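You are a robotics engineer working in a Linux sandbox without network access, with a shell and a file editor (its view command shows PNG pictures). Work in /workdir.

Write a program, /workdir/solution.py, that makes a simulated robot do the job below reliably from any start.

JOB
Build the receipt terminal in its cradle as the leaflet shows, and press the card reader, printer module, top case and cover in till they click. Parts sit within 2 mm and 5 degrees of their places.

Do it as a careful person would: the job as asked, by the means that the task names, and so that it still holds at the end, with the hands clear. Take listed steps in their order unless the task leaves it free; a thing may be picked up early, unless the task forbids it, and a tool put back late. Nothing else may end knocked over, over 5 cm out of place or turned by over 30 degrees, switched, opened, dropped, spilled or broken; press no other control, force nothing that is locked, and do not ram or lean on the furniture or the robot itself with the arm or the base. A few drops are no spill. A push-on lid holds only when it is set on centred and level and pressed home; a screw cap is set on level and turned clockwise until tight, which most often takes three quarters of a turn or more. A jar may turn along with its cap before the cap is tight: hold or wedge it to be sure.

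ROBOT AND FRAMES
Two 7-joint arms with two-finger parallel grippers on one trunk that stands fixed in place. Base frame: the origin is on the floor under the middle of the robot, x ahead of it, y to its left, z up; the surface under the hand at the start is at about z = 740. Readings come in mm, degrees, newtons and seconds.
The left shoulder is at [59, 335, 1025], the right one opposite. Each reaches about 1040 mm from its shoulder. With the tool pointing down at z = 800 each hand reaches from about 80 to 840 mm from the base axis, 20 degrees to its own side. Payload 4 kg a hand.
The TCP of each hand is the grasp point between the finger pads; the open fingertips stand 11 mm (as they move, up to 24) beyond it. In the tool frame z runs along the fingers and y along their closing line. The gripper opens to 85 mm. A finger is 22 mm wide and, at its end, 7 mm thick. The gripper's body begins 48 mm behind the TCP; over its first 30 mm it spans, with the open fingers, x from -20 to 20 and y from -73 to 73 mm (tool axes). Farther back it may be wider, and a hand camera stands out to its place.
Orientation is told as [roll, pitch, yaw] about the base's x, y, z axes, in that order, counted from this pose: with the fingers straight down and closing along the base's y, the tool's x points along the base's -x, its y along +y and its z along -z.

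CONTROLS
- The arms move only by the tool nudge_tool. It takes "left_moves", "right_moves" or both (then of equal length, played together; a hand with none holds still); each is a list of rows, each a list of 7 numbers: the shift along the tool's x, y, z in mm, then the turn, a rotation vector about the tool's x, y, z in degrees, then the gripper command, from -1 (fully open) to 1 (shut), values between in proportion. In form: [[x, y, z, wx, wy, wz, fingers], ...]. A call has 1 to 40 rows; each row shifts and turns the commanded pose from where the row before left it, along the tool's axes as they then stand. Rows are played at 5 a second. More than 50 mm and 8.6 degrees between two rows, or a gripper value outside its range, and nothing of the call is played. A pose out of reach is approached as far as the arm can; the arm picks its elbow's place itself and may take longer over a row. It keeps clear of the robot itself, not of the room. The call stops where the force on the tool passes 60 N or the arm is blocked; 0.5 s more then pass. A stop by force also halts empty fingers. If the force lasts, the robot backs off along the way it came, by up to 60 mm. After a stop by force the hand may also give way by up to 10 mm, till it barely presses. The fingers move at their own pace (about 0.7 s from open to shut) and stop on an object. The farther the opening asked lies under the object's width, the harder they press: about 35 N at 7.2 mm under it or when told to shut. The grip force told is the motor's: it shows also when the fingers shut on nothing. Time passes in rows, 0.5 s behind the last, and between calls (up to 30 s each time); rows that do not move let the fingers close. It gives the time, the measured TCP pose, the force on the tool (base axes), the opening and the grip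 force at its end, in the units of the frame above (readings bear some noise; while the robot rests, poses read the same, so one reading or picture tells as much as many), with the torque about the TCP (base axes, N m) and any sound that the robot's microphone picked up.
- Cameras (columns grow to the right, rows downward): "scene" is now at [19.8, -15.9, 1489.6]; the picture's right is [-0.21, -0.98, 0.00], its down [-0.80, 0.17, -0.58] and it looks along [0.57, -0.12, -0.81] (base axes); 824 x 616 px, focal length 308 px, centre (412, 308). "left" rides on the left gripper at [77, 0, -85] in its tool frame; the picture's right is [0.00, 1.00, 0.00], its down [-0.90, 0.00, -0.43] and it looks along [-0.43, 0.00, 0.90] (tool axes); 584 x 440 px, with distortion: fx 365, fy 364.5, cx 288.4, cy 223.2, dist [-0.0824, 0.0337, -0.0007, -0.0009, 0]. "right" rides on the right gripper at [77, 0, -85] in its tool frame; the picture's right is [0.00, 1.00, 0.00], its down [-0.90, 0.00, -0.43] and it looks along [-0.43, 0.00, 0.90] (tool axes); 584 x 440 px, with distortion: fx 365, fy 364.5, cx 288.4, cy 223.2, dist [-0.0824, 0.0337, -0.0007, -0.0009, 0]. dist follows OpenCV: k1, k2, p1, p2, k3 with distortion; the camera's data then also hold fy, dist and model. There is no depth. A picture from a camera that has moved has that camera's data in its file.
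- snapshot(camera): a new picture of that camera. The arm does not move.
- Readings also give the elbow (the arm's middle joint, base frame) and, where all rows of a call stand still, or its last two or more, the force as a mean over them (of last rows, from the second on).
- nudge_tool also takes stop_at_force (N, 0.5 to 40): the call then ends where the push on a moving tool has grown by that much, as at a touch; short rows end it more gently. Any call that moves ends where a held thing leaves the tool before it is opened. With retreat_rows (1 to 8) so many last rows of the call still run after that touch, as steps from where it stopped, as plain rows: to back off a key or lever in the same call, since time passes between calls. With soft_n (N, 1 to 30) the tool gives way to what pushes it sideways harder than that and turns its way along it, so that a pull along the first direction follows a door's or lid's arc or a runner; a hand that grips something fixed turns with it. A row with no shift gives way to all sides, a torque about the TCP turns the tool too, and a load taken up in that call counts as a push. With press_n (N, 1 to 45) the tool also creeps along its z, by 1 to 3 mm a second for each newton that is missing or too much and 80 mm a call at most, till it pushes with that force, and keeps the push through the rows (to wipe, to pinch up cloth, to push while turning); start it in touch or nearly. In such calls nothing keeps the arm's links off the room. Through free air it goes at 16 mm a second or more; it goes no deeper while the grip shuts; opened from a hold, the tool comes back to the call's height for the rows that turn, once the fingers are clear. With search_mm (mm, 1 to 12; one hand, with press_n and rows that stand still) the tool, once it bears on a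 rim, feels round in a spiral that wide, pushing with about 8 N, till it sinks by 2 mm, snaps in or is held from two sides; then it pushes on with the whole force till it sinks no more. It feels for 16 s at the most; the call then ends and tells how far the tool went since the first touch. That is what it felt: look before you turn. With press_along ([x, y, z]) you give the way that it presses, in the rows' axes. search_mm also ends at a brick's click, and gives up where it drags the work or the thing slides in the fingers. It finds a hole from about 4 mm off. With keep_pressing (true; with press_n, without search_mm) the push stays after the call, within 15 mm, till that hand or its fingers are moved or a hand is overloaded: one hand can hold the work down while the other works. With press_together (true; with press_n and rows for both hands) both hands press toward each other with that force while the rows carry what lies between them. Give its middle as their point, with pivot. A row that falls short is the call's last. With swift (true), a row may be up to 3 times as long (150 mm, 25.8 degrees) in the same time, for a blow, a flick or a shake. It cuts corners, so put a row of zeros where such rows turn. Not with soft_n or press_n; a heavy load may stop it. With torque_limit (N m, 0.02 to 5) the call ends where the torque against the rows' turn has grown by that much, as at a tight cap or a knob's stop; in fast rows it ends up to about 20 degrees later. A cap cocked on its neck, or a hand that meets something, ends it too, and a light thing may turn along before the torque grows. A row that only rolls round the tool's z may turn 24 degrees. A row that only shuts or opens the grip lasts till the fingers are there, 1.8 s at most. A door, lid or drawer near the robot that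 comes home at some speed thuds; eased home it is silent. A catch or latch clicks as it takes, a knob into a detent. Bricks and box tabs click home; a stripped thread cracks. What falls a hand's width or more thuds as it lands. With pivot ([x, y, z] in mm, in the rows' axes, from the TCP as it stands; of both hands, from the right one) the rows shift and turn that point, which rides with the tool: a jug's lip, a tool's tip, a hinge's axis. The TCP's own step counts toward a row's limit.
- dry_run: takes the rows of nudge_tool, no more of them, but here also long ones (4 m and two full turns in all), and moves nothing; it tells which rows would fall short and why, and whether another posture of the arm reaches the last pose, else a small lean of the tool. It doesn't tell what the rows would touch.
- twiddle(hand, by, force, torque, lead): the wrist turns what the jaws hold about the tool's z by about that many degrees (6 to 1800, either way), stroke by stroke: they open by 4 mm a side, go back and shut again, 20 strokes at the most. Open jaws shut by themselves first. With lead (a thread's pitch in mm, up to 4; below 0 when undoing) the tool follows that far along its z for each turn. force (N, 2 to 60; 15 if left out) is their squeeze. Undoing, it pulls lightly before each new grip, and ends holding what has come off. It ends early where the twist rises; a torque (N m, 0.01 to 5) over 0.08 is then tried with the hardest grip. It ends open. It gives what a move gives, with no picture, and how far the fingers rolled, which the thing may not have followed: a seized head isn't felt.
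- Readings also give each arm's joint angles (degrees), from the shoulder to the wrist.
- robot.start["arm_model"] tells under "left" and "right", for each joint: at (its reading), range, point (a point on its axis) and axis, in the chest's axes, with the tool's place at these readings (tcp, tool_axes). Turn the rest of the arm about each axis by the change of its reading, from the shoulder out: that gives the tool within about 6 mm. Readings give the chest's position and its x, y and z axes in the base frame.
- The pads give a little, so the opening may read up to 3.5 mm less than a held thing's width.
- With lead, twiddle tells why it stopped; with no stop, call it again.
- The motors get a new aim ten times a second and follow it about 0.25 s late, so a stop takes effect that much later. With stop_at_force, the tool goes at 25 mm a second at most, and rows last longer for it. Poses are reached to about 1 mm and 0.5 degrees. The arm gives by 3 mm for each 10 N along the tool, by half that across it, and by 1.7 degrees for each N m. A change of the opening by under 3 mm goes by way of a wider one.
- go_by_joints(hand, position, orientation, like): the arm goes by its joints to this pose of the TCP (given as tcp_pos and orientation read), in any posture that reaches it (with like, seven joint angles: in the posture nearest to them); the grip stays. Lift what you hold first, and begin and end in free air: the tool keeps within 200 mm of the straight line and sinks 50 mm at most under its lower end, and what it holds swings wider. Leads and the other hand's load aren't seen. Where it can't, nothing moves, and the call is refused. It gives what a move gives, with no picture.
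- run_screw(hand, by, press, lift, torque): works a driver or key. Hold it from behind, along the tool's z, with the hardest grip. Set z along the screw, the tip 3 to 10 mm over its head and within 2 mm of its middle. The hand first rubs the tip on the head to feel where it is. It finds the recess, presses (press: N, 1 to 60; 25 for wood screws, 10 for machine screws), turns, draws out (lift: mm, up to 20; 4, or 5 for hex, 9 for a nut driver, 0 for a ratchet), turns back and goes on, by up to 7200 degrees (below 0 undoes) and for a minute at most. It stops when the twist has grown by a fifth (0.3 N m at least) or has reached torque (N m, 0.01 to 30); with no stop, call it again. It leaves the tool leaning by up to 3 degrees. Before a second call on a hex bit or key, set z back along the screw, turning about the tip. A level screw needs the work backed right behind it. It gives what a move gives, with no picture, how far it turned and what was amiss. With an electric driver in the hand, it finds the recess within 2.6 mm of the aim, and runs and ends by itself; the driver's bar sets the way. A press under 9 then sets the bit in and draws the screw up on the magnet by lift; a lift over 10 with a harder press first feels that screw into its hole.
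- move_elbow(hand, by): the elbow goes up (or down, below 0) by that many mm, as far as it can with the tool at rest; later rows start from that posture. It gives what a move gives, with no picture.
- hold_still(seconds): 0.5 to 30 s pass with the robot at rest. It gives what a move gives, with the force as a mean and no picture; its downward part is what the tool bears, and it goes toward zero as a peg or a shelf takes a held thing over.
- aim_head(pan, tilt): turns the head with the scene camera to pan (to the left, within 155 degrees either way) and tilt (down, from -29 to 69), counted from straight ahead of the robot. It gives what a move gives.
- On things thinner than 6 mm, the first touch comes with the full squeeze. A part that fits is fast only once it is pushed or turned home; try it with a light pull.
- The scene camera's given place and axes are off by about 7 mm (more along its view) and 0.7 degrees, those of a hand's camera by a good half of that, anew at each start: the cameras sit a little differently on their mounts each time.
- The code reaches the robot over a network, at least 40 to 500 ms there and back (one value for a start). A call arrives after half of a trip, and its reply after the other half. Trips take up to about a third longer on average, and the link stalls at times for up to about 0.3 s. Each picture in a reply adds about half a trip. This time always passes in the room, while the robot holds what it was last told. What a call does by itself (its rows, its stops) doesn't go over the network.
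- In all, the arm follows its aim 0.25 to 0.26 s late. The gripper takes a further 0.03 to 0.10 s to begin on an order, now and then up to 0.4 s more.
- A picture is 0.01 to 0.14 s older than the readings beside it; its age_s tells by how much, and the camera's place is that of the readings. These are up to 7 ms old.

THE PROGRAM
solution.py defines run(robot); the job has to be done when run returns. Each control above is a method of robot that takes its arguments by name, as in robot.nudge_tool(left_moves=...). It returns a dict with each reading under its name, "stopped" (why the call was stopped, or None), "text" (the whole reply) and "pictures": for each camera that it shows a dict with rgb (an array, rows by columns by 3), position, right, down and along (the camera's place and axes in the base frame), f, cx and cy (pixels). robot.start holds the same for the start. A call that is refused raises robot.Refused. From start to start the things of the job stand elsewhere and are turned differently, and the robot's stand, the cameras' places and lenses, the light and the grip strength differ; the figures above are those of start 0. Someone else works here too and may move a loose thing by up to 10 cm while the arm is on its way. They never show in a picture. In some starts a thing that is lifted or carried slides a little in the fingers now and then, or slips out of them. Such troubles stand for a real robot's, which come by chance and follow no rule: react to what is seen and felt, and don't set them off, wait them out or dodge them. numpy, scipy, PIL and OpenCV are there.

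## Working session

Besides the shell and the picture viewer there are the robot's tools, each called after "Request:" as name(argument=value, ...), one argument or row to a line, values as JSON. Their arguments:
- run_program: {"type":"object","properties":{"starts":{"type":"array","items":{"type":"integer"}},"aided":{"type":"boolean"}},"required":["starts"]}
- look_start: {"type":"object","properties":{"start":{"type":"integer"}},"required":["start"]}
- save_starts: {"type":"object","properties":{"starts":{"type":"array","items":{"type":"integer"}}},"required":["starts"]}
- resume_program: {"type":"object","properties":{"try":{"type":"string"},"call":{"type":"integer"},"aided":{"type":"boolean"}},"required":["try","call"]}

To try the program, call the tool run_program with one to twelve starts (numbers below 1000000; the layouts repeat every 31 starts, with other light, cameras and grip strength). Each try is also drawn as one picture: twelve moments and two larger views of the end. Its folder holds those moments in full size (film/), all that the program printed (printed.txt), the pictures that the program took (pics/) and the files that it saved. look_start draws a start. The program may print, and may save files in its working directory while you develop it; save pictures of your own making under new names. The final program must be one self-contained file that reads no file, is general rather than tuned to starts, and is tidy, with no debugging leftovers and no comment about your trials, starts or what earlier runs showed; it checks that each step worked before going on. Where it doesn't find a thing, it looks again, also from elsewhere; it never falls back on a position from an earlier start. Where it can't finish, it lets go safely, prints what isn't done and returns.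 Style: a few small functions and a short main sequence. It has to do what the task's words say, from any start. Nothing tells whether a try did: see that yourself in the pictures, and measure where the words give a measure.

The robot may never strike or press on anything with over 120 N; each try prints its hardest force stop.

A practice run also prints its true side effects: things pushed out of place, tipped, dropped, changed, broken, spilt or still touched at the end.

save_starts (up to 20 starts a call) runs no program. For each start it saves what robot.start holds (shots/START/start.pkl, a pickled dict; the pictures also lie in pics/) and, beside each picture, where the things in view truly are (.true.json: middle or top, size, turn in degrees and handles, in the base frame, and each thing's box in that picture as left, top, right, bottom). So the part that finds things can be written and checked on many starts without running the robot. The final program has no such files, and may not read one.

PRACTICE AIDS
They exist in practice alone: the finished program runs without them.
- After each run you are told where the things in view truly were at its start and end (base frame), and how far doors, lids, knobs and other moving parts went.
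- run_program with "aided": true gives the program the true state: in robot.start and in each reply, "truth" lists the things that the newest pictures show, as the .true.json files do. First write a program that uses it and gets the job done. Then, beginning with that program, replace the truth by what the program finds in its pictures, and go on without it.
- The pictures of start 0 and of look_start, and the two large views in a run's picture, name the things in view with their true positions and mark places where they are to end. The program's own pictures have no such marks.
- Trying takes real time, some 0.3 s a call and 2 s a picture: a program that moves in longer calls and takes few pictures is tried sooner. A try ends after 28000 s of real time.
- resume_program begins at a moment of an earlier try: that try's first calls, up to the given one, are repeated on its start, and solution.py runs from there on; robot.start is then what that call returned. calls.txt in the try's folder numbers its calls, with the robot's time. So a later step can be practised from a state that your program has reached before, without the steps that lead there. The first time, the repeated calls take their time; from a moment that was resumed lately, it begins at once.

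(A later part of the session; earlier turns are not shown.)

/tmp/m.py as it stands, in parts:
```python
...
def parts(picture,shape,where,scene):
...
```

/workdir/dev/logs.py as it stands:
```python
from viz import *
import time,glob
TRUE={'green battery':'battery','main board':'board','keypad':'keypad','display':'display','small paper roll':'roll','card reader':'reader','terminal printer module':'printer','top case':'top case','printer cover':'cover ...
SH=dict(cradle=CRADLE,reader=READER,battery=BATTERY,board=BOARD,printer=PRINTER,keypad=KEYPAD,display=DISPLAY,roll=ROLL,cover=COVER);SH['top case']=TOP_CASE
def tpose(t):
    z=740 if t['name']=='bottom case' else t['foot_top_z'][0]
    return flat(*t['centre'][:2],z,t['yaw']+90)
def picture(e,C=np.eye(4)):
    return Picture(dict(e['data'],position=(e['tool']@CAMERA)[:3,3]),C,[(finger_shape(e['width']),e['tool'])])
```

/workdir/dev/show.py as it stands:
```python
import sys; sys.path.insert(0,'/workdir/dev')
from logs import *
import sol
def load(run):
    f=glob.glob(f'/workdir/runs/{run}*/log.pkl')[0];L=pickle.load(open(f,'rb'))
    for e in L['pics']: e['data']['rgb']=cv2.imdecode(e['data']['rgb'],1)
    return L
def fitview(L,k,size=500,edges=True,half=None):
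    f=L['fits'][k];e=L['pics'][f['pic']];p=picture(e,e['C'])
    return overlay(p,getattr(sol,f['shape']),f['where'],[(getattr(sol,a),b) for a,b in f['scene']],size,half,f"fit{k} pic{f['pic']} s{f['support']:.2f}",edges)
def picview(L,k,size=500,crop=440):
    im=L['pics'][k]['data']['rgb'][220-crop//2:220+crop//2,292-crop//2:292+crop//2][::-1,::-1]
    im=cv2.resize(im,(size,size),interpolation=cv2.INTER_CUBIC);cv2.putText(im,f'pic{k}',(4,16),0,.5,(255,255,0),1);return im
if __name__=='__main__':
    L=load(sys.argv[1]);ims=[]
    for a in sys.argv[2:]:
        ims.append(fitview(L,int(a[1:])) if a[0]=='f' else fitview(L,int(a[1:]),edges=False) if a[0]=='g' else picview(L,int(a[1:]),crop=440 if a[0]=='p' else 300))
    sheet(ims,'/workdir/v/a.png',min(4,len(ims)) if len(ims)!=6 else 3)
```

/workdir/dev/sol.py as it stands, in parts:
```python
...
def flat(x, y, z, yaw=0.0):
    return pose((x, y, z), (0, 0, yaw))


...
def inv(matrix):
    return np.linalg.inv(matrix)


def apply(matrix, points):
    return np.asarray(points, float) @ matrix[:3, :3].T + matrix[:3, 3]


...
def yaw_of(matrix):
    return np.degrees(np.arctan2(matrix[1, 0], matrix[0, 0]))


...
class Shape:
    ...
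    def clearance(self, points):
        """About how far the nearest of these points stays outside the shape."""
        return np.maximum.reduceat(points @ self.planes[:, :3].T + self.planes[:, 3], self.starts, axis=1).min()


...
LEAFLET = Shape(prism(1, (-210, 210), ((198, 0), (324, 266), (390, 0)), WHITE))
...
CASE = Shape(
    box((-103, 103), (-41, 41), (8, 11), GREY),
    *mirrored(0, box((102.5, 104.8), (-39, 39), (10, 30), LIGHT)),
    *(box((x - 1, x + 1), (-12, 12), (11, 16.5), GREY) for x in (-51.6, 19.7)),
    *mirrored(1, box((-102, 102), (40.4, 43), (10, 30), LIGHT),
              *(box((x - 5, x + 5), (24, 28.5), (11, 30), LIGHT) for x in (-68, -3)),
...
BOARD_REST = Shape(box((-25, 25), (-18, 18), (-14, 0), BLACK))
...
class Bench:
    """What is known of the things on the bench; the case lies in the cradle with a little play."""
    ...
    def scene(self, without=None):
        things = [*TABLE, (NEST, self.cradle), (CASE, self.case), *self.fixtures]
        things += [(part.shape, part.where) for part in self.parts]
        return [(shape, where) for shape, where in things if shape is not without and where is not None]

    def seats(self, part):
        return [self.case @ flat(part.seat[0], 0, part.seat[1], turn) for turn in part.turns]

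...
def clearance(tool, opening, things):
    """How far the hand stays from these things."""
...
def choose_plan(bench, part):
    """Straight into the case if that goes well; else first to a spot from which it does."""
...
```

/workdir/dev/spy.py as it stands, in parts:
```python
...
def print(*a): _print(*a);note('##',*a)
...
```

Request:
save_starts(
  starts=[73,1001,1002,1003,1004,1005,1006,1007,1008,1009,1010,1011,1012,1013,1014,1015,1016,1017,1018,1019],
)

```text
shots/73: start.pkl, pics/000_scene.true.json, pics/000_right.true.json, pics/000_left.true.json
shots/1001: start.pkl, pics/000_scene.true.json, pics/000_right.true.json, pics/000_left.true.json
shots/1002: start.pkl, pics/000_scene.true.json, pics/000_right.true.json, pics/000_left.true.json
shots/1003: start.pkl, pics/000_scene.true.json, pics/000_right.true.json, pics/000_left.true.json
shots/1004: start.pkl, pics/000_scene.true.json, pics/000_right.true.json, pics/000_left.true.json
shots/1005: start.pkl, pics/000_scene.true.json, pics/000_right.true.json, pics/000_left.true.json
shots/1006: start.pkl, pics/000_scene.true.json, pics/000_right.true.json, pics/000_left.true.json
shots/1007: start.pkl, pics/000_scene.true.json, pics/000_right.true.json, pics/000_left.true.json
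shots/1008: start.pkl, pics/000_scene.true.json, pics/000_right.true.json, pics/000_left.true.json
shots/1009: start.pkl, pics/000_scene.true.json, pics/000_right.true.json, pics/000_left.true.json
shots/1010: start.pkl, pics/000_scene.true.json, pics/000_right.true.json, pics/000_left.true.json
shots/1011: start.pkl, pics/000_scene.true.json, pics/000_right.true.json, pics/000_left.true.json
shots/1012: start.pkl, pics/000_scene.true.json, pics/000_right.true.json, pics/000_left.true.json
shots/1013: start.pkl, pics/000_scene.true.json, pics/000_right.true.json, pics/000_left.true.json
shots/1014: start.pkl, pics/000_scene.true.json, pics/000_right.true.json, pics/000_left.true.json
shots/1015: start.pkl, pics/000_scene.true.json, pics/000_right.true.json, pics/000_left.true.json
shots/1016: start.pkl, pics/000_scene.true.json, pics/000_right.true.json, pics/000_left.true.json
shots/1017: start.pkl, pics/000_scene.true.json, pics/000_right.true.json, pics/000_left.true.json
shots/1018: start.pkl, pics/000_scene.true.json, pics/000_right.true.json, pics/000_left.true.json
shots/1019: start.pkl, pics/000_scene.true.json, pics/000_right.true.json, pics/000_left.true.json
```

```bash
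cd /workdir && python - <<'P'
import pickle,glob,numpy as np
np.set_printoptions(suppress=True,linewidth=200)
for f in sorted(glob.glob('shots/*/start.pkl'),key=lambda f:int(f.split('/')[1])):
    s=pickle.load(open(f,'rb'))
    print(f.split('/')[1],*[np.round(s[h+k]).astype(int) for h in('left','right') for k in('_tcp_pos','_joint angles')])
s=pickle.load(open('shots/73/start.pkl','rb'))
print([j['range'] for j in s['arm_model']['left']['joints']] if 'joints' in s['arm_model']['left'] else s['arm_model']['left'])
P
head -12 runs/022_start73/trace.txt | cut -c1-200
```

```text
0 [ 506  200 1025] [ -7  27 -37  81  16  77 150] [ 416 -195 1077] [-19  16 -51  89  12  82 147]
1 [ 447  110 1037] [ 13  21 -24  84   9  77 142] [ 500 -213 1033] [-18  30 -53  82  24  80 144]
2 [ 502  209 1004] [-24  41 -73  85  39  83 131] [ 442 -126 1053] [  2  21 -37  84  13  80 140]
3 [ 525  140 1018] [  6  31 -28  74  14  78 147] [ 473 -268 1028] [-38  38 -81  89  38  85 135]
4 [ 539  321 1003] [-24  31 -41  81  20  76 162] [ 434 -153 1092] [ -6  19 -45  81  13  86 142]
5 [ 453   78 1070] [ 19  23 -22  74   8  84 140] [ 458 -292 1037] [-44  38 -86  91  38  86 136]
6 [ 499  316 1046] [-36  30 -61  83  26  82 154] [ 518 -162 1024] [ -2  30 -38  76  18  79 145]
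7 [ 518  163 1038] [  1  29 -32  75  15  81 148] [ 516 -265 1017] [-28  35 -62  83  31  81 145]
8 [ 480  256 1035] [-10  19 -27  88   9  75 162] [ 514 -177  990] [ -9  33 -46  83  24  75 141]
9 [533 266 996] [-28  40 -65  82  36  81 142] [ 475 -264 1068] [-36  32 -76  83  32  88 141]
10 [ 511  186 1014] [-12  32 -51  81  25  79 141] [ 495 -225 1035] [-20  29 -54  83  23  80 145]
11 [ 452  302 1036] [-23  16 -35  93   9  74 166] [ 535  -94 1002] [  9  36 -32  70  19  79 140]
12 [ 410  209 1095] [  2   9 -21  88   3  83 158] [ 515 -175 1000] [ -8  32 -45  81  23  76 142]
13 [ 483  248 1057] [ -8  19 -26  84   8  79 161] [ 523 -148  993] [  1  32 -34  79  18  75 144]
14 [ 527  339 1013] [-32  32 -51  82  24  78 160] [ 450  -92 1064] [ 19  22 -19  78   7  82 143]
15 [532 332 999] [-30  33 -50  83  25  76 159] [ 441 -130 1052] [  1  21 -38  84  13  79 140]
16 [ 487  242 1071] [ -5  19 -24  80   8  82 161] [ 505 -201 1052] [-16  31 -55  77  25  84 143]
17 [ 452   85 1039] [ 19  23 -20  80   8  78 141] [ 484 -248 1055] [-28  29 -63  83  26  84 145]
18 [ 421  185 1095] [  4  12 -22  85   4  84 154] [ 515 -173 1036] [ -7  31 -45  76  22  82 143]
19 [ 529  123 1022] [  3  34 -38  71  20  82 141] [ 489 -238  986] [-27  34 -63  91  31  74 139]
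20 [ 544  311 1000] [  33   32   52   83  -25   78 -160] [ 517 -166 1013] [ -5  31 -41  78  20  78 144]
21 [ 483  250 1043] [-19  23 -44  85  16  78 154] [ 403 -221 1090] [-37  19 -74  90  18  85 143]
22 [ 486  242 1041] [ -4  20 -22  85   7  77 162] [ 481 -253 1062] [-33  35 -77  82  34  89 138]
23 [ 526  135 1015] [  3  32 -34  74  18  79 143] [ 506 -198 1006] [-14  31 -50  83  24  76 143]
24 [ 519  162 1032] [ -1  30 -35  75  17  80 146] [ 505 -202 1035] [-16  30 -52  80  24  81 143]
25 [ 514  177 1025] [-10  32 -48  78  24  80 142] [ 500 -213 1014] [-18  31 -54  84  25  78 143]
26 [ 487  241 1042] [-30  34 -72  84  33  85 138] [ 434 -152 1066] [ -5  19 -43  85  13  81 142]
27 [ 420  187 1070] [ -6  14 -34  89   8  80 150] [ 518 -163 1006] [ -2  31 -37  79  18  76 145]
28 [ 431  160 1088] [  4  15 -27  83   7  84 149] [ 496 -222 1007] [-20  31 -55  86  26  76 143]
29 [ 495  224 1047] [ -4  22 -25  82   9  79 158] [ 501 -212 1034] [-21  33 -62  81  29  83 140]
30 [ 492  229 1019] [ -8  23 -31  86  12  74 156] [ 500 -214  990] [-18  31 -52  88  25  73 143]
31 [ 426  172 1073] [ -5  16 -38  87  10  81 147] [ 420 -186 1084] [-14  15 -47  87  11  83 147]
32 [ 527  134 1007] [  2  33 -36  75  19  78 142] [ 497 -220  999] [-22  33 -59  87  29  76 140]
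73 [ 443  315 1085] [127 -42  77  90  41  99 133] [ 448 -101 1050] [  9  23 -32  80  12  80 139]
1001 [ 522  152 1021] [ -2  32 -39  75  20  80 143] [ 411 -206 1095] [-32  21 -73  87  20  87 139]
1002 [ 444  120 1076] [ 13  19 -22  79   7  83 145] [ 450 -305 1094] [-47  30 -83  84  30  91 146]
1003 [ 460  289 1017] [-41  31 -72  94  30  78 144] [ 531 -116 1005] [  6  34 -34  72  19  79 142]
1004 [ 422  182 1084] [ -8  14 -39  86   9  82 149] [ 515 -174 1023] [ -9  32 -48  78  23  80 142]
1005 [487 241 990] [-14  25 -38  91  16  69 154] [ 502 -209  999] [-19  34 -57  86  29  76 140]
1006 [ 443  315 1037] [-49  30 -79  94  30  81 147] [ 454  -71 1079] [ 22  23 -17  72   7  85 141]
1007 [ 416  197 1094] [-10  12 -39  86   8  84 151] [ 510 -188 1048] [-10  29 -46  76  21  83 145]
1008 [ 425  176 1087] [ -4  15 -35  85   8  83 149] [ 442 -127 1042] [  2  22 -38  85  13  78 140]
1009 [ 433  155 1053] [ -5  19 -41  87  13  78 142] [ 484 -246 1020] [-30  33 -68  88  31  80 140]
1010 [ 475  264 1057] [-30  25 -58  85  22  82 150] [ 482 -250 1023] [-31  33 -69  88  31  81 140]
1011 [505 202 992] [-22  40 -70  85  38  81 131] [ 487 -242 1021] [-25  29 -57  87  25  77 146]
1012 [ 548  361 1009] [  28   33   56   81  -27   80 -153] [ 525 -140 1015] [  0  33 -40  74  21  80 142]
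1013 [496 222 998] [-18  30 -51  87  24  74 145] [ 496 -222 1047] [-21  30 -58  81  25  83 144]
1014 [ 507  196 1048] [ -5  26 -35  78  15  81 151] [ 488 -238 1002] [-25  31 -59  89  27  75 143]
1015 [522 153 986] [  2  32 -32  80  17  73 145] [ 481 -254 1078] [-30  29 -67  80  26  88 145]
1016 [ 436  146 1054] [ -4  20 -42  86  14  79 141] [ 498 -218 1037] [-22  32 -63  82  29  83 140]
1017 [546 307 992] [-32  43 -68  80  40  83 145] [ 433 -155 1052] [ -6  20 -44  87  14  78 142]
1018 [ 473  268 1057] [-27  22 -52  85  18  81 154] [ 526 -134  992] [  3  34 -35  77  19  76 142]
1019 [491 341 988] [130 -44  95  95  44  83 140] [ 522 -151 1005] [ -2  33 -41  77  21  77 142]
{'at': [126.95, -42.03, 76.62, 89.93, 41.28, 98.89, 133.02], 'range': [[-175.0, 175.0], [-126.0, 126.0], [-175.0, 175.0], [2.0, 145.0], [-175.0, 175.0], [-117.0, 117.0], [-175.0, 175.0]], 'point': [[60.0, 330.0, -128.4], [64.3, 326.8, 0.0], [154.1, 435.5, 156.3], [234.8, 545.3, 316.7], [371.5, 392.1, 353.3], [442.8, 315.6, 369.8], [442.9, 315.3, 202.3]], 'axis': [[0.0, 0.0, -1.0], [0.7992, -0.6011, 0.0], [0.4024, 0.5351, 0.7428], [0.6192, 0.4385, -0.6514], [0.6747, -0.7215, 0.1557], [0.7303, 0.6831, 0.0005], [0.0012, -0.0005, -1.0]], 'slides': [False, False, False, False, False, False, False], 'tcp': [443.0, 315.3, 60.3], 'tool_axes': [[-1.0, -0.0012, -0.0012], [-0.0012, 1.0, -0.0005], [0.0012, -0.0005, -1.0]]}
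1 r 10 401.0 -439.6 962.2 | 0.1 0.2 -39.8 F -0.1 -0.2 0.8 w 85.1  
2 l 3 420.0 340.5 1004.1 | 0.0 0.1 14.8 F 0.7 0.6 -1.0 w 85.3  
4 pic 0 left [ 420.2  340.4 1004.4] F [0.01, -0.22, 0.05]
5 l 6 650.4 330.8 1005.4 | 0.2 0.1 15.2 F 0.8 -0.3 -0.1 w 85.3  
7 pic 1 left [ 650.   331.1 1006.9] F [-0.16, -0.05, 0.04]
8 l 6 651.9 141.5 1003.3 | 0.1 0.1 2.5 F -0.4 0.2 1.1 w 85.3  
9 l 1 652.1 141.4 1003.0 | -0.2 -0.2 2.5 F -0.4 0.1 -0.2 w 85.3  
## Stopped: the left hand did not get to its place (None). Not done: card reader, battery, main board, printer module, keypad, display, top case, paper roll, cover.
12 l 11 399.4 439.2 961.0 | -0.3 -0.2 39.8 F -0.1 0.4 -0.7 w 85.3  
```

```bash
cd /workdir && python - <<'P'
import pickle,glob,numpy as np
np.set_printoptions(suppress=True,linewidth=200)
for d in sorted(glob.glob('runs/022*'))[:6]+glob.glob('runs/*start20'):
    try: L=pickle.load(open(d+'/log.pkl','rb'))
    except Exception as e: print(d,e);continue
    print(d);seen=set();J={'left':[],'right':[]}
    for n,k,r in L['calls']:
        if n!='nudge_tool': continue
        s='left' if 'left_moves' in k else 'right'
        J[s].append(r[s+'_joint angles'])
        p=np.array(r[s+'_tcp_pos'])
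        if np.linalg.norm(abs(p)-(400,440,960))<5 and len([x for x in seen if x[0]==s])<3:
            key=(s,round(r[s+'_orientation'][2]/10))
            if key not in seen: seen.add(key);print('  ',s,r[s+'_orientation'],r[s+'_joint angles'])
    for s in J: print('   range',s,np.min(J[s],0),np.max(J[s],0))
P
```

```text
runs/022_start62
   right [0.1, 0.3, -40.2] [-68.6, 29.1, -71.8, 107.7, 30.1, 65.8, 125.6]
   left [-0.2, 0.0, 39.8] [-17.5, 12.5, 0.8, 109.3, -0.4, 58.2, 158.7]
   right [-0.2, 0.0, 63.2] [-5.7, 12.0, 15.0, 110.6, -3.6, 57.7, -94.5]
   right [0.0, 0.1, 96.5] [-12.3, 12.6, 6.9, 109.3, -1.6, 58.2, -63.6]
   left [0.4, -0.2, -129.4] [25.0, 16.2, 55.1, 110.9, -15.7, 60.7, -13.7]
   range left [ -37.4   10.6  -29.    33.9  -33.5   28.6 -123.8] [ 66.1  66.8  55.1 110.9  21.5  92.3 164.6]
   range right [ -71.9   12.   -85.2   35.    -8.    22.1 -132.8] [ 47.5  74.1  15.  119.9  70.6  99.8 142.2]
runs/022_start63
   right [0.1, 0.2, -39.8] [-44.9, 15.5, -33.0, 108.4, 9.5, 59.1, 148.2]
   left [-0.2, -0.2, 39.8] [-25.3, 12.5, -8.6, 109.4, 2.0, 58.0, 156.0]
   right [-0.2, 0.2, 65.6] [11.9, 13.3, 36.0, 110.7, -8.9, 58.6, -86.4]
   right [-0.2, 0.0, -89.9] [-32.6, 13.6, -17.8, 108.9, 4.9, 58.4, 102.8]
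   range left [ -38.    11.1  -35.9   35.3  -28.8    9.8 -123.8] [ 69.   65.8  50.8 119.8  26.7  92.8 161.8]
   range right [ -52.4   13.3  -45.1   34.9  -24.3   29.3 -125.3] [ 35.9  65.8  36.  113.4  38.5  94.3 155.5]
runs/022_start64
   right [0.1, -0.2, -40.1] [-52.1, 16.9, -42.5, 109.0, 13.3, 58.9, 143.8]
   left [-0.5, 0.3, 40.0] [-70.1, 32.9, -76.8, 107.7, 34.2, 67.7, 121.5]
   right [0.3, 0.0, 76.3] [-3.9, 12.5, 16.3, 110.2, -4.1, 58.1, -81.6]
   range left [ -71.4   25.1  -90.    33.4   -4.9   30.4 -144.5] [ 34.2  75.2   0.3 116.9  72.1 100.1 142.4]
   range right [ -56.4   12.3  -51.4   31.3  -12.3   29.9 -130.6] [ 42.4  68.7  16.5 112.8  39.3  97.4 153.1]
runs/022_start65
   right [0.1, -0.2, -39.9] [-60.8, 20.8, -55.6, 108.4, 19.6, 60.8, 137.3]
   left [-0.1, 0.3, 39.9] [-15.1, 12.6, 3.9, 109.5, -1.3, 58.2, 159.6]
   right [0.0, -0.1, 66.9] [2.2, 13.2, 24.7, 110.2, -6.6, 58.0, -87.6]
   left [0.0, -0.2, -80.6] [24.4, 16.2, 53.7, 111.3, -15.3, 59.9, -63.3]
   right [0.0, -0.1, 112.6] [2.1, 12.3, 24.7, 110.3, -6.0, 58.7, -42.1]
   range left [ -40.5   10.3  -46.1   36.6  -51.5   32.1 -125.7] [ 74.6  66.8  53.7 115.1  33.   92.7 164.7]
   range right [ -60.8   12.3  -64.2   26.1  -23.7   22.  -125.9] [ 43.3  75.6  27.5 122.   38.4  97.1 150.7]
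runs/022_start66
   right [0.0, -0.1, -39.9] [-39.9, 14.5, -27.1, 108.7, 7.7, 58.6, 149.6]
   left [0.1, -0.1, 39.6] [-23.4, 12.8, -6.4, 108.9, 1.8, 58.3, 156.7]
   right [0.1, -0.3, 72.7] [10.5, 13.5, 35.3, 111.1, -9.4, 58.3, -78.3]
   range left [ -29.3   10.9  -26.1   33.3  -57.1   30.4 -120.1] [ 76.1  70.   57.4 109.8  32.4  93.2 162.1]
   range right [ -44.2   12.7  -39.2   36.7  -49.7   35.8 -125.8] [ 50.3  68.7  37.5 111.1  28.6  94.2 158.1]
runs/022_start67
   right [0.1, -0.1, 40.0] [19.5, 15.0, 47.2, 110.6, -12.9, 59.7, -106.7]
   left [-0.1, 0.0, 39.8] [-18.3, 12.5, -0.2, 109.5, -0.1, 58.0, 158.3]
   right [0.1, 0.1, 67.4] [37.5, 24.7, 76.1, 111.0, -26.4, 65.3, -63.6]
   right [-0.1, 0.1, -39.7] [-11.9, 12.7, 7.4, 109.2, -1.9, 58.4, 160.4]
   range left [ -35.5   10.4  -40.8   32.9  -54.4   37.5 -121.7] [ 68.7  73.7  38.5 109.5  44.4  92.6 170.3]
   range right [ -11.9    9.7  -13.    34.5  -56.3   20.  -109.4] [ 71.8  66.4  76.1 123.7   8.8  92.3 167.3]
runs/017_start20
   right [0.2, -0.1, -39.6] [-42.8, 14.9, -30.6, 108.7, 8.6, 58.5, 149.0]
   left [0.0, 0.0, 39.8] [-17.4, 12.4, 1.3, 109.3, -0.3, 58.3, 159.0]
   right [-0.2, -0.2, 71.0] [-0.3, 12.4, 21.8, 110.5, -5.7, 57.9, -84.4]
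   range left [ -17.4   10.4  -17.6   37.9  -39.2   58.3 -119.7] [ 35.9  65.2  39.9 109.3  10.2  92.5 163.5]
   range right [ -42.8   12.4  -44.    32.6  -15.7   57.9 -129.2] [ 29.7  67.   21.8 110.5  29.7  95.3 156.7]
runs/018_start20
   right [0.4, 0.0, -39.9] [-43.2, 14.8, -30.6, 109.0, 8.4, 58.3, 149.2]
   left [0.1, 0.0, 39.8] [-17.3, 12.4, 1.2, 109.2, -0.2, 58.5, 158.7]
   right [0.1, 0.0, 71.2] [3.0, 12.8, 25.4, 110.4, -6.4, 58.3, -83.6]
   left [-0.2, -0.1, -132.9] [21.9, 15.5, 49.6, 110.9, -13.4, 59.9, -13.6]
   left [-0.1, -0.1, 45.5] [-0.6, 12.2, 20.9, 110.4, -5.2, 58.0, 158.4]
   right [0.1, 0.1, -179.3] [-27.9, 12.9, -11.5, 109.1, 3.0, 58.1, 15.8]
   range left [ -20.4   10.4  -17.7   35.7  -94.    33.1 -120.1] [ 76.2  65.4  70.7 113.   47.8  93.3 163.5]
   range right [ -59.2   12.8  -53.8   33.2  -58.4   36.8 -128.3] [ 49.1  71.4  25.4 118.1  61.8 112.3 156.4]
```

```bash
cd /workdir && python - <<'P'
import re,glob,numpy as np
np.set_printoptions(suppress=True,linewidth=200)
for d in sorted(glob.glob('runs/01[2-9]*')+glob.glob('runs/02*')):
    try: L=[re.sub(r'\s+',' ',l) for l in open(d+'/trace.txt')]
    except: continue
    S={};held=set();cr=None;out=[]
    for l in L:
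        m=re.match(r'(spotted|close|askew|calibrated) (.*?) \[([^\]]*)\](.*)',l)
        if l.startswith('calibrated'): cr=np.array(re.findall(r'\[([^\]]*)\]',l)[1].split(),float)
        if 'slipped' in l or 'dropped' in l or l.startswith(('in hand','lowered')):
            held.add(cur)
        if l.startswith('## plan'): cur=re.match(r'## plan (.*?) (left|right)',l).group(1)
        if m and m.group(1)!='calibrated':
            n=m.group(2);v=np.array(m.group(3).split(),float);me=float(l.split()[-1])
            if n not in S: S[n]=v
            elif n not in held and me>.55 and np.hypot(*(v-S[n])[:2])>12:
                out.append(f"{n} {S[n][[0,1,5]].round()} -> {v[[0,1,2,5]].round()} d={np.hypot(*(v-S[n])[:2]):.0f} rel {(v-cr)[:2].round()}");held.add(n)
    print(d[5:],*out)
P
```

```text
012_start36
012_start37 display [683. -70. 147.] -> [631. -55. 740. 135.] d=53 rel [ -64. -115.]
012_start42
013_start31
013_start32 cover [ 739. -212.    5.] -> [ 750. -276.  740.    6.] d=65 rel [ 105. -187.]
013_start33 keypad [ 727. -230.   86.] -> [ 717. -285.  740.   88.] d=56 rel [  72. -345.]
013_start35 cover [ 761. -133.  151.] -> [ 695. -113.  740. -171.] d=68 rel [  50. -123.]
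013_start41 top case [ 517. -435.  161.] -> [ 524. -406.  740. -178.] d=29 rel [-121. -267.]
013_start44
013_start51 display [ 709. -131.  170.] -> [ 635. -112.  740. -170.] d=77 rel [ -60. -122.]
013_start55
014_start11
014_start6
015_start11
015_start18 display [ 558. -187.  -40.] -> [ 630. -170.  740.  134.] d=74 rel [  35. -130.]
015_start6 display [682. -70. -33.] -> [584. -37. 740.  63.] d=103 rel [-110.  -97.]
015_start9
017_start20
018_start20 printer module [708. 215. -99.] -> [ 736.  128.  740. -130.] d=91 rel [ 41. 118.]
019_start11
019_start18 printer module [718. 140. -67.] -> [646.  93. 741. -58.] d=85 rel [ 51. 133.]
019_start6
019_start9Traceback (most recent call last):
  File "<stdin>", line 17, in <module>
TypeError: unsupported operand type(s) for -: 'float' and 'NoneType'
```

```bash
cd /workdir && python - <<'P'
import json,numpy as np
np.set_printoptions(suppress=True,linewidth=200)
import collections
R=collections.defaultdict(list)
for s in range(31):
    T={}
    for c in ['scene','left','right']:
        for t in json.load(open(f'shots/{s}/pics/000_{c}.true.json'))['things']: T[t['name']]=t
    c=np.array(T['bottom case']['centre'])
    for n,t in T.items(): R[n].append(np.r_[np.array(t['centre'])[:2]-c[:2],t['centre'],t.get('size',[0,0,0])])
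for n,v in R.items():
    v=np.array(v);print(n,len(v),'rel',v[:,:2].min(0).round(),v[:,:2].max(0).round(),'abs',v[:,2:5].min(0).round(),v[:,2:5].max(0).round(),v[0,5:].round())
P
python dev/show.py 022_start69 p44 p45 p46 p47 p56 p57 p58 p59
```

```text
green battery 31 rel [-258. -120.] [214. 348.] abs [ 369. -210.  749.] [809. 402. 749.] [38. 68. 18.]
main board 31 rel [-150.  120.] [ 48. 248.] abs [458.   7. 757.] [651. 290. 757.] [ 56. 126.   6.]
keypad 31 rel [-227. -294.] [ 82. 134.] abs [ 368. -284.  746.] [727. 180. 746.] [76. 60. 13.]
display 31 rel [-269. -390.] [ 51. 140.] abs [ 375. -480.  745.] [709. 150. 745.] [76. 56. 10.]
small paper roll 31 rel [-194.   -2.] [266. 396.] abs [402. -42. 755.] [861. 402. 755.] [57. 30. 30.]
card reader 31 rel [-267. -200.] [156. 365.] abs [ 368. -290.  745.] [779. 323. 745.] [40. 28.  9.]
terminal printer module 31 rel [-181. -106.] [224. 368.] abs [ 414. -196.  756.] [819. 328. 756.] [71. 60. 32.]
top case 31 rel [-208. -378.] [  96. -136.] abs [ 387. -468.  756.] [ 791. -126.  756.] [ 86. 139.  32.]
printer cover 31 rel [ -20. -288.] [ 130. -118.] abs [ 575. -368.  757.] [806. -73. 757.] [86. 71. 35.]
board rest 23 rel [-150.  123.] [ -6. 248.] abs [458.   7. 747.] [651. 277. 747.] [100.  40.  14.]
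roll rest 28 rel [105. 270.] [105. 270.] abs [700. 130. 744.] [800. 330. 744.] [34. 50.  9.]
bottom case 31 rel [0. 0.] [0. 0.] abs [ 595. -140.  765.] [695.  60. 765.] [ 86. 210.  34.]
yellow display cloth 6 rel [220. 455.] [221. 455.] abs [815. 315. 754.] [866. 465. 754.] [0. 0. 0.]
module nest 2 rel [ -40. -535.] [ -40. -535.] abs [ 555. -525.  750.] [ 655. -475.  750.] [140.  70.  21.]
pink display cloth 2 rel [ 249. -322.] [ 249. -322.] abs [ 844. -312.  760.] [ 844. -262.  760.] [0. 0. 0.]
bare printer module 1 rel [  83. -580.] [  83. -580.] abs [ 678. -570.  756.] [ 678. -570.  756.] [71. 62. 32.]
terminal leaflet 7 rel [248.   0.] [294.  58.] abs [843. -90. 873.] [889.  60. 873.] [420. 193. 265.]
```

View /workdir/v/a.png

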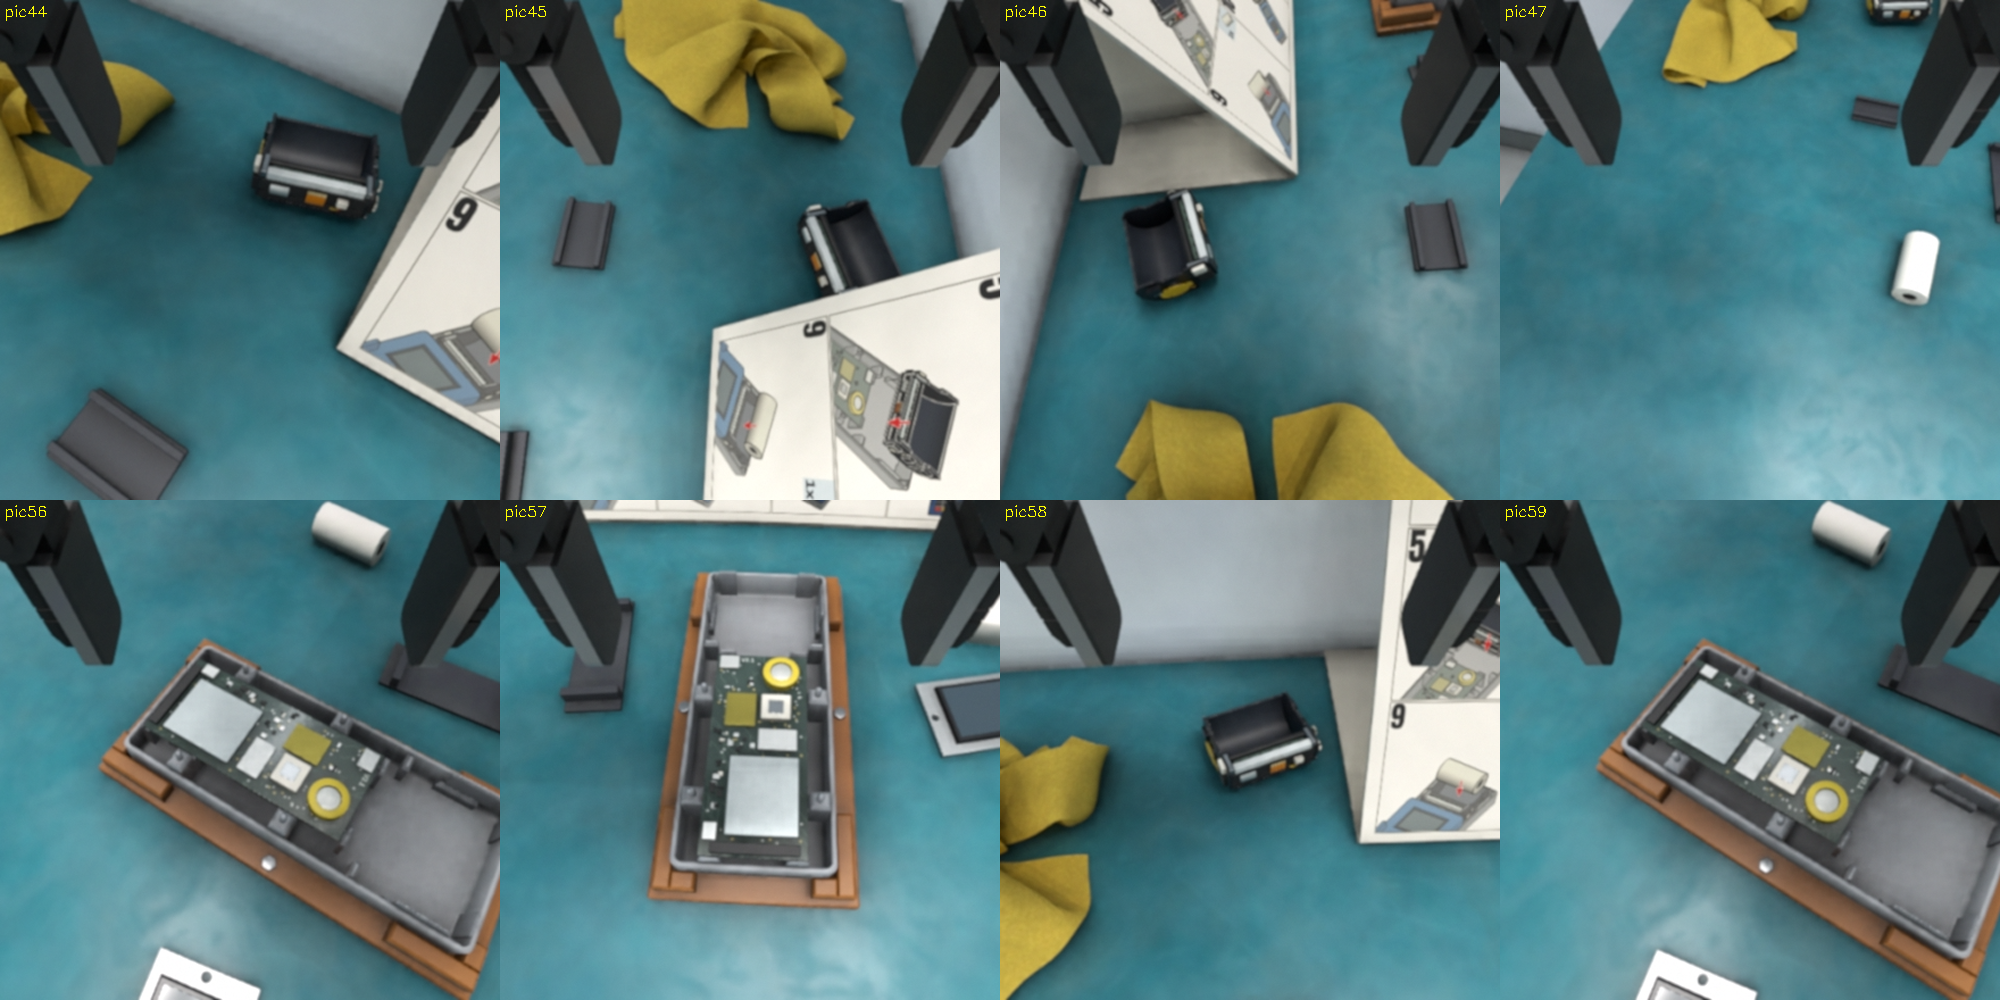

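```bash
cd /workdir && cat > /tmp/mv.py <<'P'
import sys,os; os.environ['OMP_NUM_THREADS']='1';os.environ['OPENBLAS_NUM_THREADS']='1';sys.path.insert(0,'dev')
from logs import *
import json
from multiprocessing import Pool
def setup(s):
    T={}
    for c in ['scene','left','right']:
        for t in json.load(open(f'shots/{s}/pics/000_{c}.true.json'))['things']:
            if t['name'] in TRUE: T[TRUE[t['name']]]=t
    class R: start=pickle.load(open(f'shots/{s}/start.pkl','rb'))
    b=Bench(R);b.case=b.cradle=tpose(T['cradle']);N={id(v):k for k,v in SH.items()}
    for p in b.parts: p.where=tpose(T[N[id(p.shape)]])
    b.fixtures=[(BOARD_REST,b.parts[2].where)]
    return b
def one(s):
    b=setup(s);rng=np.random.default_rng(s);out=[]
    for p in b.parts:
        W=p.where;n=0
        for _ in range(60):
            if p.rest or n==4: break
            a,r=rng.uniform(0,6.283),rng.uniform(50,100)
            V=flat(W[0,3]+r*np.cos(a),W[1,3]+r*np.sin(a),740,yaw_of(W)+rng.uniform(-40,40))
            if min(sh.clearance(apply(inv(w)@V,p.shape.points)) for sh,w in b.scene(p.shape)[1:]+[(LEAFLET,b.cradle)])<10: continue
            n+=1;p.where=V
            try: P=choose_plan(b,p);c=P.cost
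            except Stuck: c=np.inf
            out.append((s,p.name,V,c,b.cradle))
        p.where=b.seats(p)[0]
    return out
if __name__=='__main__':
    R=sum(Pool(2).map(one,range(31),1),[]);pickle.dump(R,open('/tmp/mv.pkl','wb'))
    c=np.array([r[3] for r in R]);print(len(c),[(t,(c>t).sum()) for t in (25,60,100,200,500,1e9)])
    for s,n,V,c,C in R:
        if c>90: print(s,n,V[:2,3].round(),round(yaw_of(V)),'rel',(V-C)[:2,3].round(),np.round(c))
P
time python /tmp/mv.py
```

```text
988 [(25, np.int64(39)), (60, np.int64(3)), (100, np.int64(3)), (200, np.int64(3)), (500, np.int64(3)), (1000000000.0, np.int64(2))]
5 paper roll [935. 198.] -53 rel [340. 288.] inf
6 top case [ 866. -240.] -113 rel [ 171. -300.] inf
23 battery [856. 177.] 14 rel [261. 267.] 927.0
real	2m8.590s
user	4m4.086s
sys	0m1.133s
```

```bash
cd /workdir && python - <<'P'
import re,glob,numpy as np,collections
S=collections.defaultdict(list)
for d in sorted(glob.glob('runs/01[2-9]*')+glob.glob('runs/02*')):
    try: L=[re.sub(r'\s+',' ',l) for l in open(d+'/trace.txt')]
    except: continue
    for i,l in enumerate(L):
        if ' CASE ' in l:
            s=float(l.split()[-1]);n=next((x.split()[1] for x in L[i:i+4] if x.startswith('inspect')),'?');S[n].append(s)
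            if s<.5: print(d[5:],n,l)
for n,v in S.items(): print(n,len(v),np.percentile(v,[0,10,50]).round(2))
P
cat dev/t_askew.py /tmp/cases.py; cat dev/drop.py
```

```text
012_start36 cover  fit 116 pic 73 CASE [ 0. -0. 0. 0. 0. 0.] s 0.0 
012_start37 cover  fit 124 pic 85 CASE [ 0. -0. 0. 0. 0. -0.] s 0.0 
012_start42 cover  fit 109 pic 68 CASE [ 0. 0. 0. 0. 0. -0.] s 0.0 
013_start32 cover  fit 110 pic 80 CASE [-0. 0. 0. 0. 0. -0.] s 0.0 
013_start33 cover  fit 113 pic 80 CASE [ 0. 0. 0. 0. 0. -0.] s 0.0 
013_start35 cover  fit 130 pic 97 CASE [ 0. 0. 0. 0. 0. -0.] s 0.0 
013_start41 cover  fit 112 pic 80 CASE [0. 0. 0. 0. 0. 0.] s 0.0 
013_start44 cover  fit 122 pic 75 CASE [ 0. 0. 0. 0. 0. -0.] s 0.0 
013_start55 cover  fit 122 pic 75 CASE [0. 0. 0. 0. 0. 0.] s 0.0 
022_start65 card  fit 8 pic 25 CASE [ 0.56 -1.18 0. 0. 0. 0.45] s 0.33 
card 34 [0.33 0.8  0.83]
battery 40 [0.79 0.81 0.83]
main 51 [0.77 0.79 0.81]
printer 30 [0.75 0.8  0.81]
keypad 41 [0.76 0.79 0.82]
display 38 [0.76 0.8  0.82]
top 28 [0.77 0.79 0.84]
paper 50 [0.63 0.68 0.78]
cover 26 [0.   0.   0.85]
import sys,os; os.environ['OMP_NUM_THREADS']='1';os.environ['OPENBLAS_NUM_THREADS']='1';sys.path.insert(0,'/workdir/dev');sys.path.insert(0,'/tmp')
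from show import *
from multiprocessing import Pool
cv2.setNumThreads(1)
C=pickle.load(open('/workdir/dev/askew_cases.pkl','rb'))
if os.environ.get('SHADE'): sol.SHADE=float(os.environ['SHADE'])
def one(c):
    f=c['f'];scene=[(getattr(sol,a),b) for a,b in f['scene']];sh=getattr(sol,f['shape'])
    if scene[-1][0] is not LEAFLET: scene+=[(LEAFLET,scene[1][1])]
    P=[picture(e,e['C']) for e in c['es']];t=time.time()
    W,m=detect_askew(P,sh,scene,lambda w:True)
    txt=f"{c['name']} {f['shape'][:5]} vis{c['vis']} {time.time()-t:.0f}s m {m:.2f} d {np.linalg.norm(apply(W,sh.middle)-c['t']):.1f} up {W[2,:3].round(2)}"
    return txt,overlay(P[1],sh,W,scene,200,None,c['name'],True)
sel=[c for c in C if (len(sys.argv)<2 and c['name'] not in('14.6:6','14.6:7') or c['name'] in sys.argv[1:])];ims=[]
for txt,im in Pool(2).imap(one,sel): print(txt,flush=True);ims.append(im)
sheet(ims,'/workdir/v/a.png',8)
import sys; sys.path.insert(0,'/workdir/dev');sys.path.insert(0,'/tmp')
from show import *
import m as M
cases=[]
for r in ['014_start11','014_start6','015_start11','015_start18','015_start6','015_start9','013_start31','013_start51','013_start32','013_start33','013_start35','013_start41','013_start44','013_start55']:
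    L=load(r);last=[]
    for k,f in enumerate(L.get('askew',[])):
        t=M.true_mid(L,f);es=[L['pics'][j] for j in f['pics']]
        P=[picture(e,e['C']) for e in es]
        vis=t is not None and sum(p.holds(p.project(t),30) for p in P)
        key=(f['shape'],None if t is None else tuple((t/4).round()),vis)
        if key in last: continue
        last.append(key)
        print(r,k,f['shape'],t,vis,len(P),round(f['merit'],2),None if f['where'] is None else apply(f['where'],getattr(sol,f['shape']).middle).round())
        cases.append(dict(name=f'{r[1:3]}.{r[9:]}:{k}',f=f,es=[{a:b for a,b in e.items() if a!='truth'} for e in es],t=t,vis=vis))
pickle.dump(cases,open('/workdir/dev/askew_cases.pkl','wb'))


# ======== development: let each part fall once, near its seat
_carry=Load.carry;DROPPED=set();RNG=None
def carry(load,goal,stop,spare=0):
    global RNG
    part,hand=load.part,load.hand
    RNG=RNG or np.random.default_rng(int(abs(hand.tool[0,3])*1000)%9973)
    if part.name not in DROPPED and goal[2,3]>745:
        DROPPED.add(part.name);h=load.bench.carry_height(part)
        hand.move(raised(hand.aim,max(h-load.where()[2,3],0)),step=15)
        a=RNG.uniform(0,2*np.pi);u=np.array([np.cos(a)*.5,np.sin(a),0]);r=RNG.uniform(0,45)
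        at=pose(u*r)@raised(goal,h-goal[2,3])@pose(turn=(RNG.normal(0,3),RNG.normal(0,3),RNG.normal(0,r/2)))
        if not hand.reaches(load.tool_for(at)): at=pose(u*r*.3)@raised(goal,h-goal[2,3])
        load.bench.travel(hand,load.tool_for(at))
        hand.grip(hand.width+7);hand.opening=hand.width
        note('## DROP',part.name,round(r));raise Trouble('dropped on purpose')
    return _carry(load,goal,stop,spare)
Load.carry=carry
```

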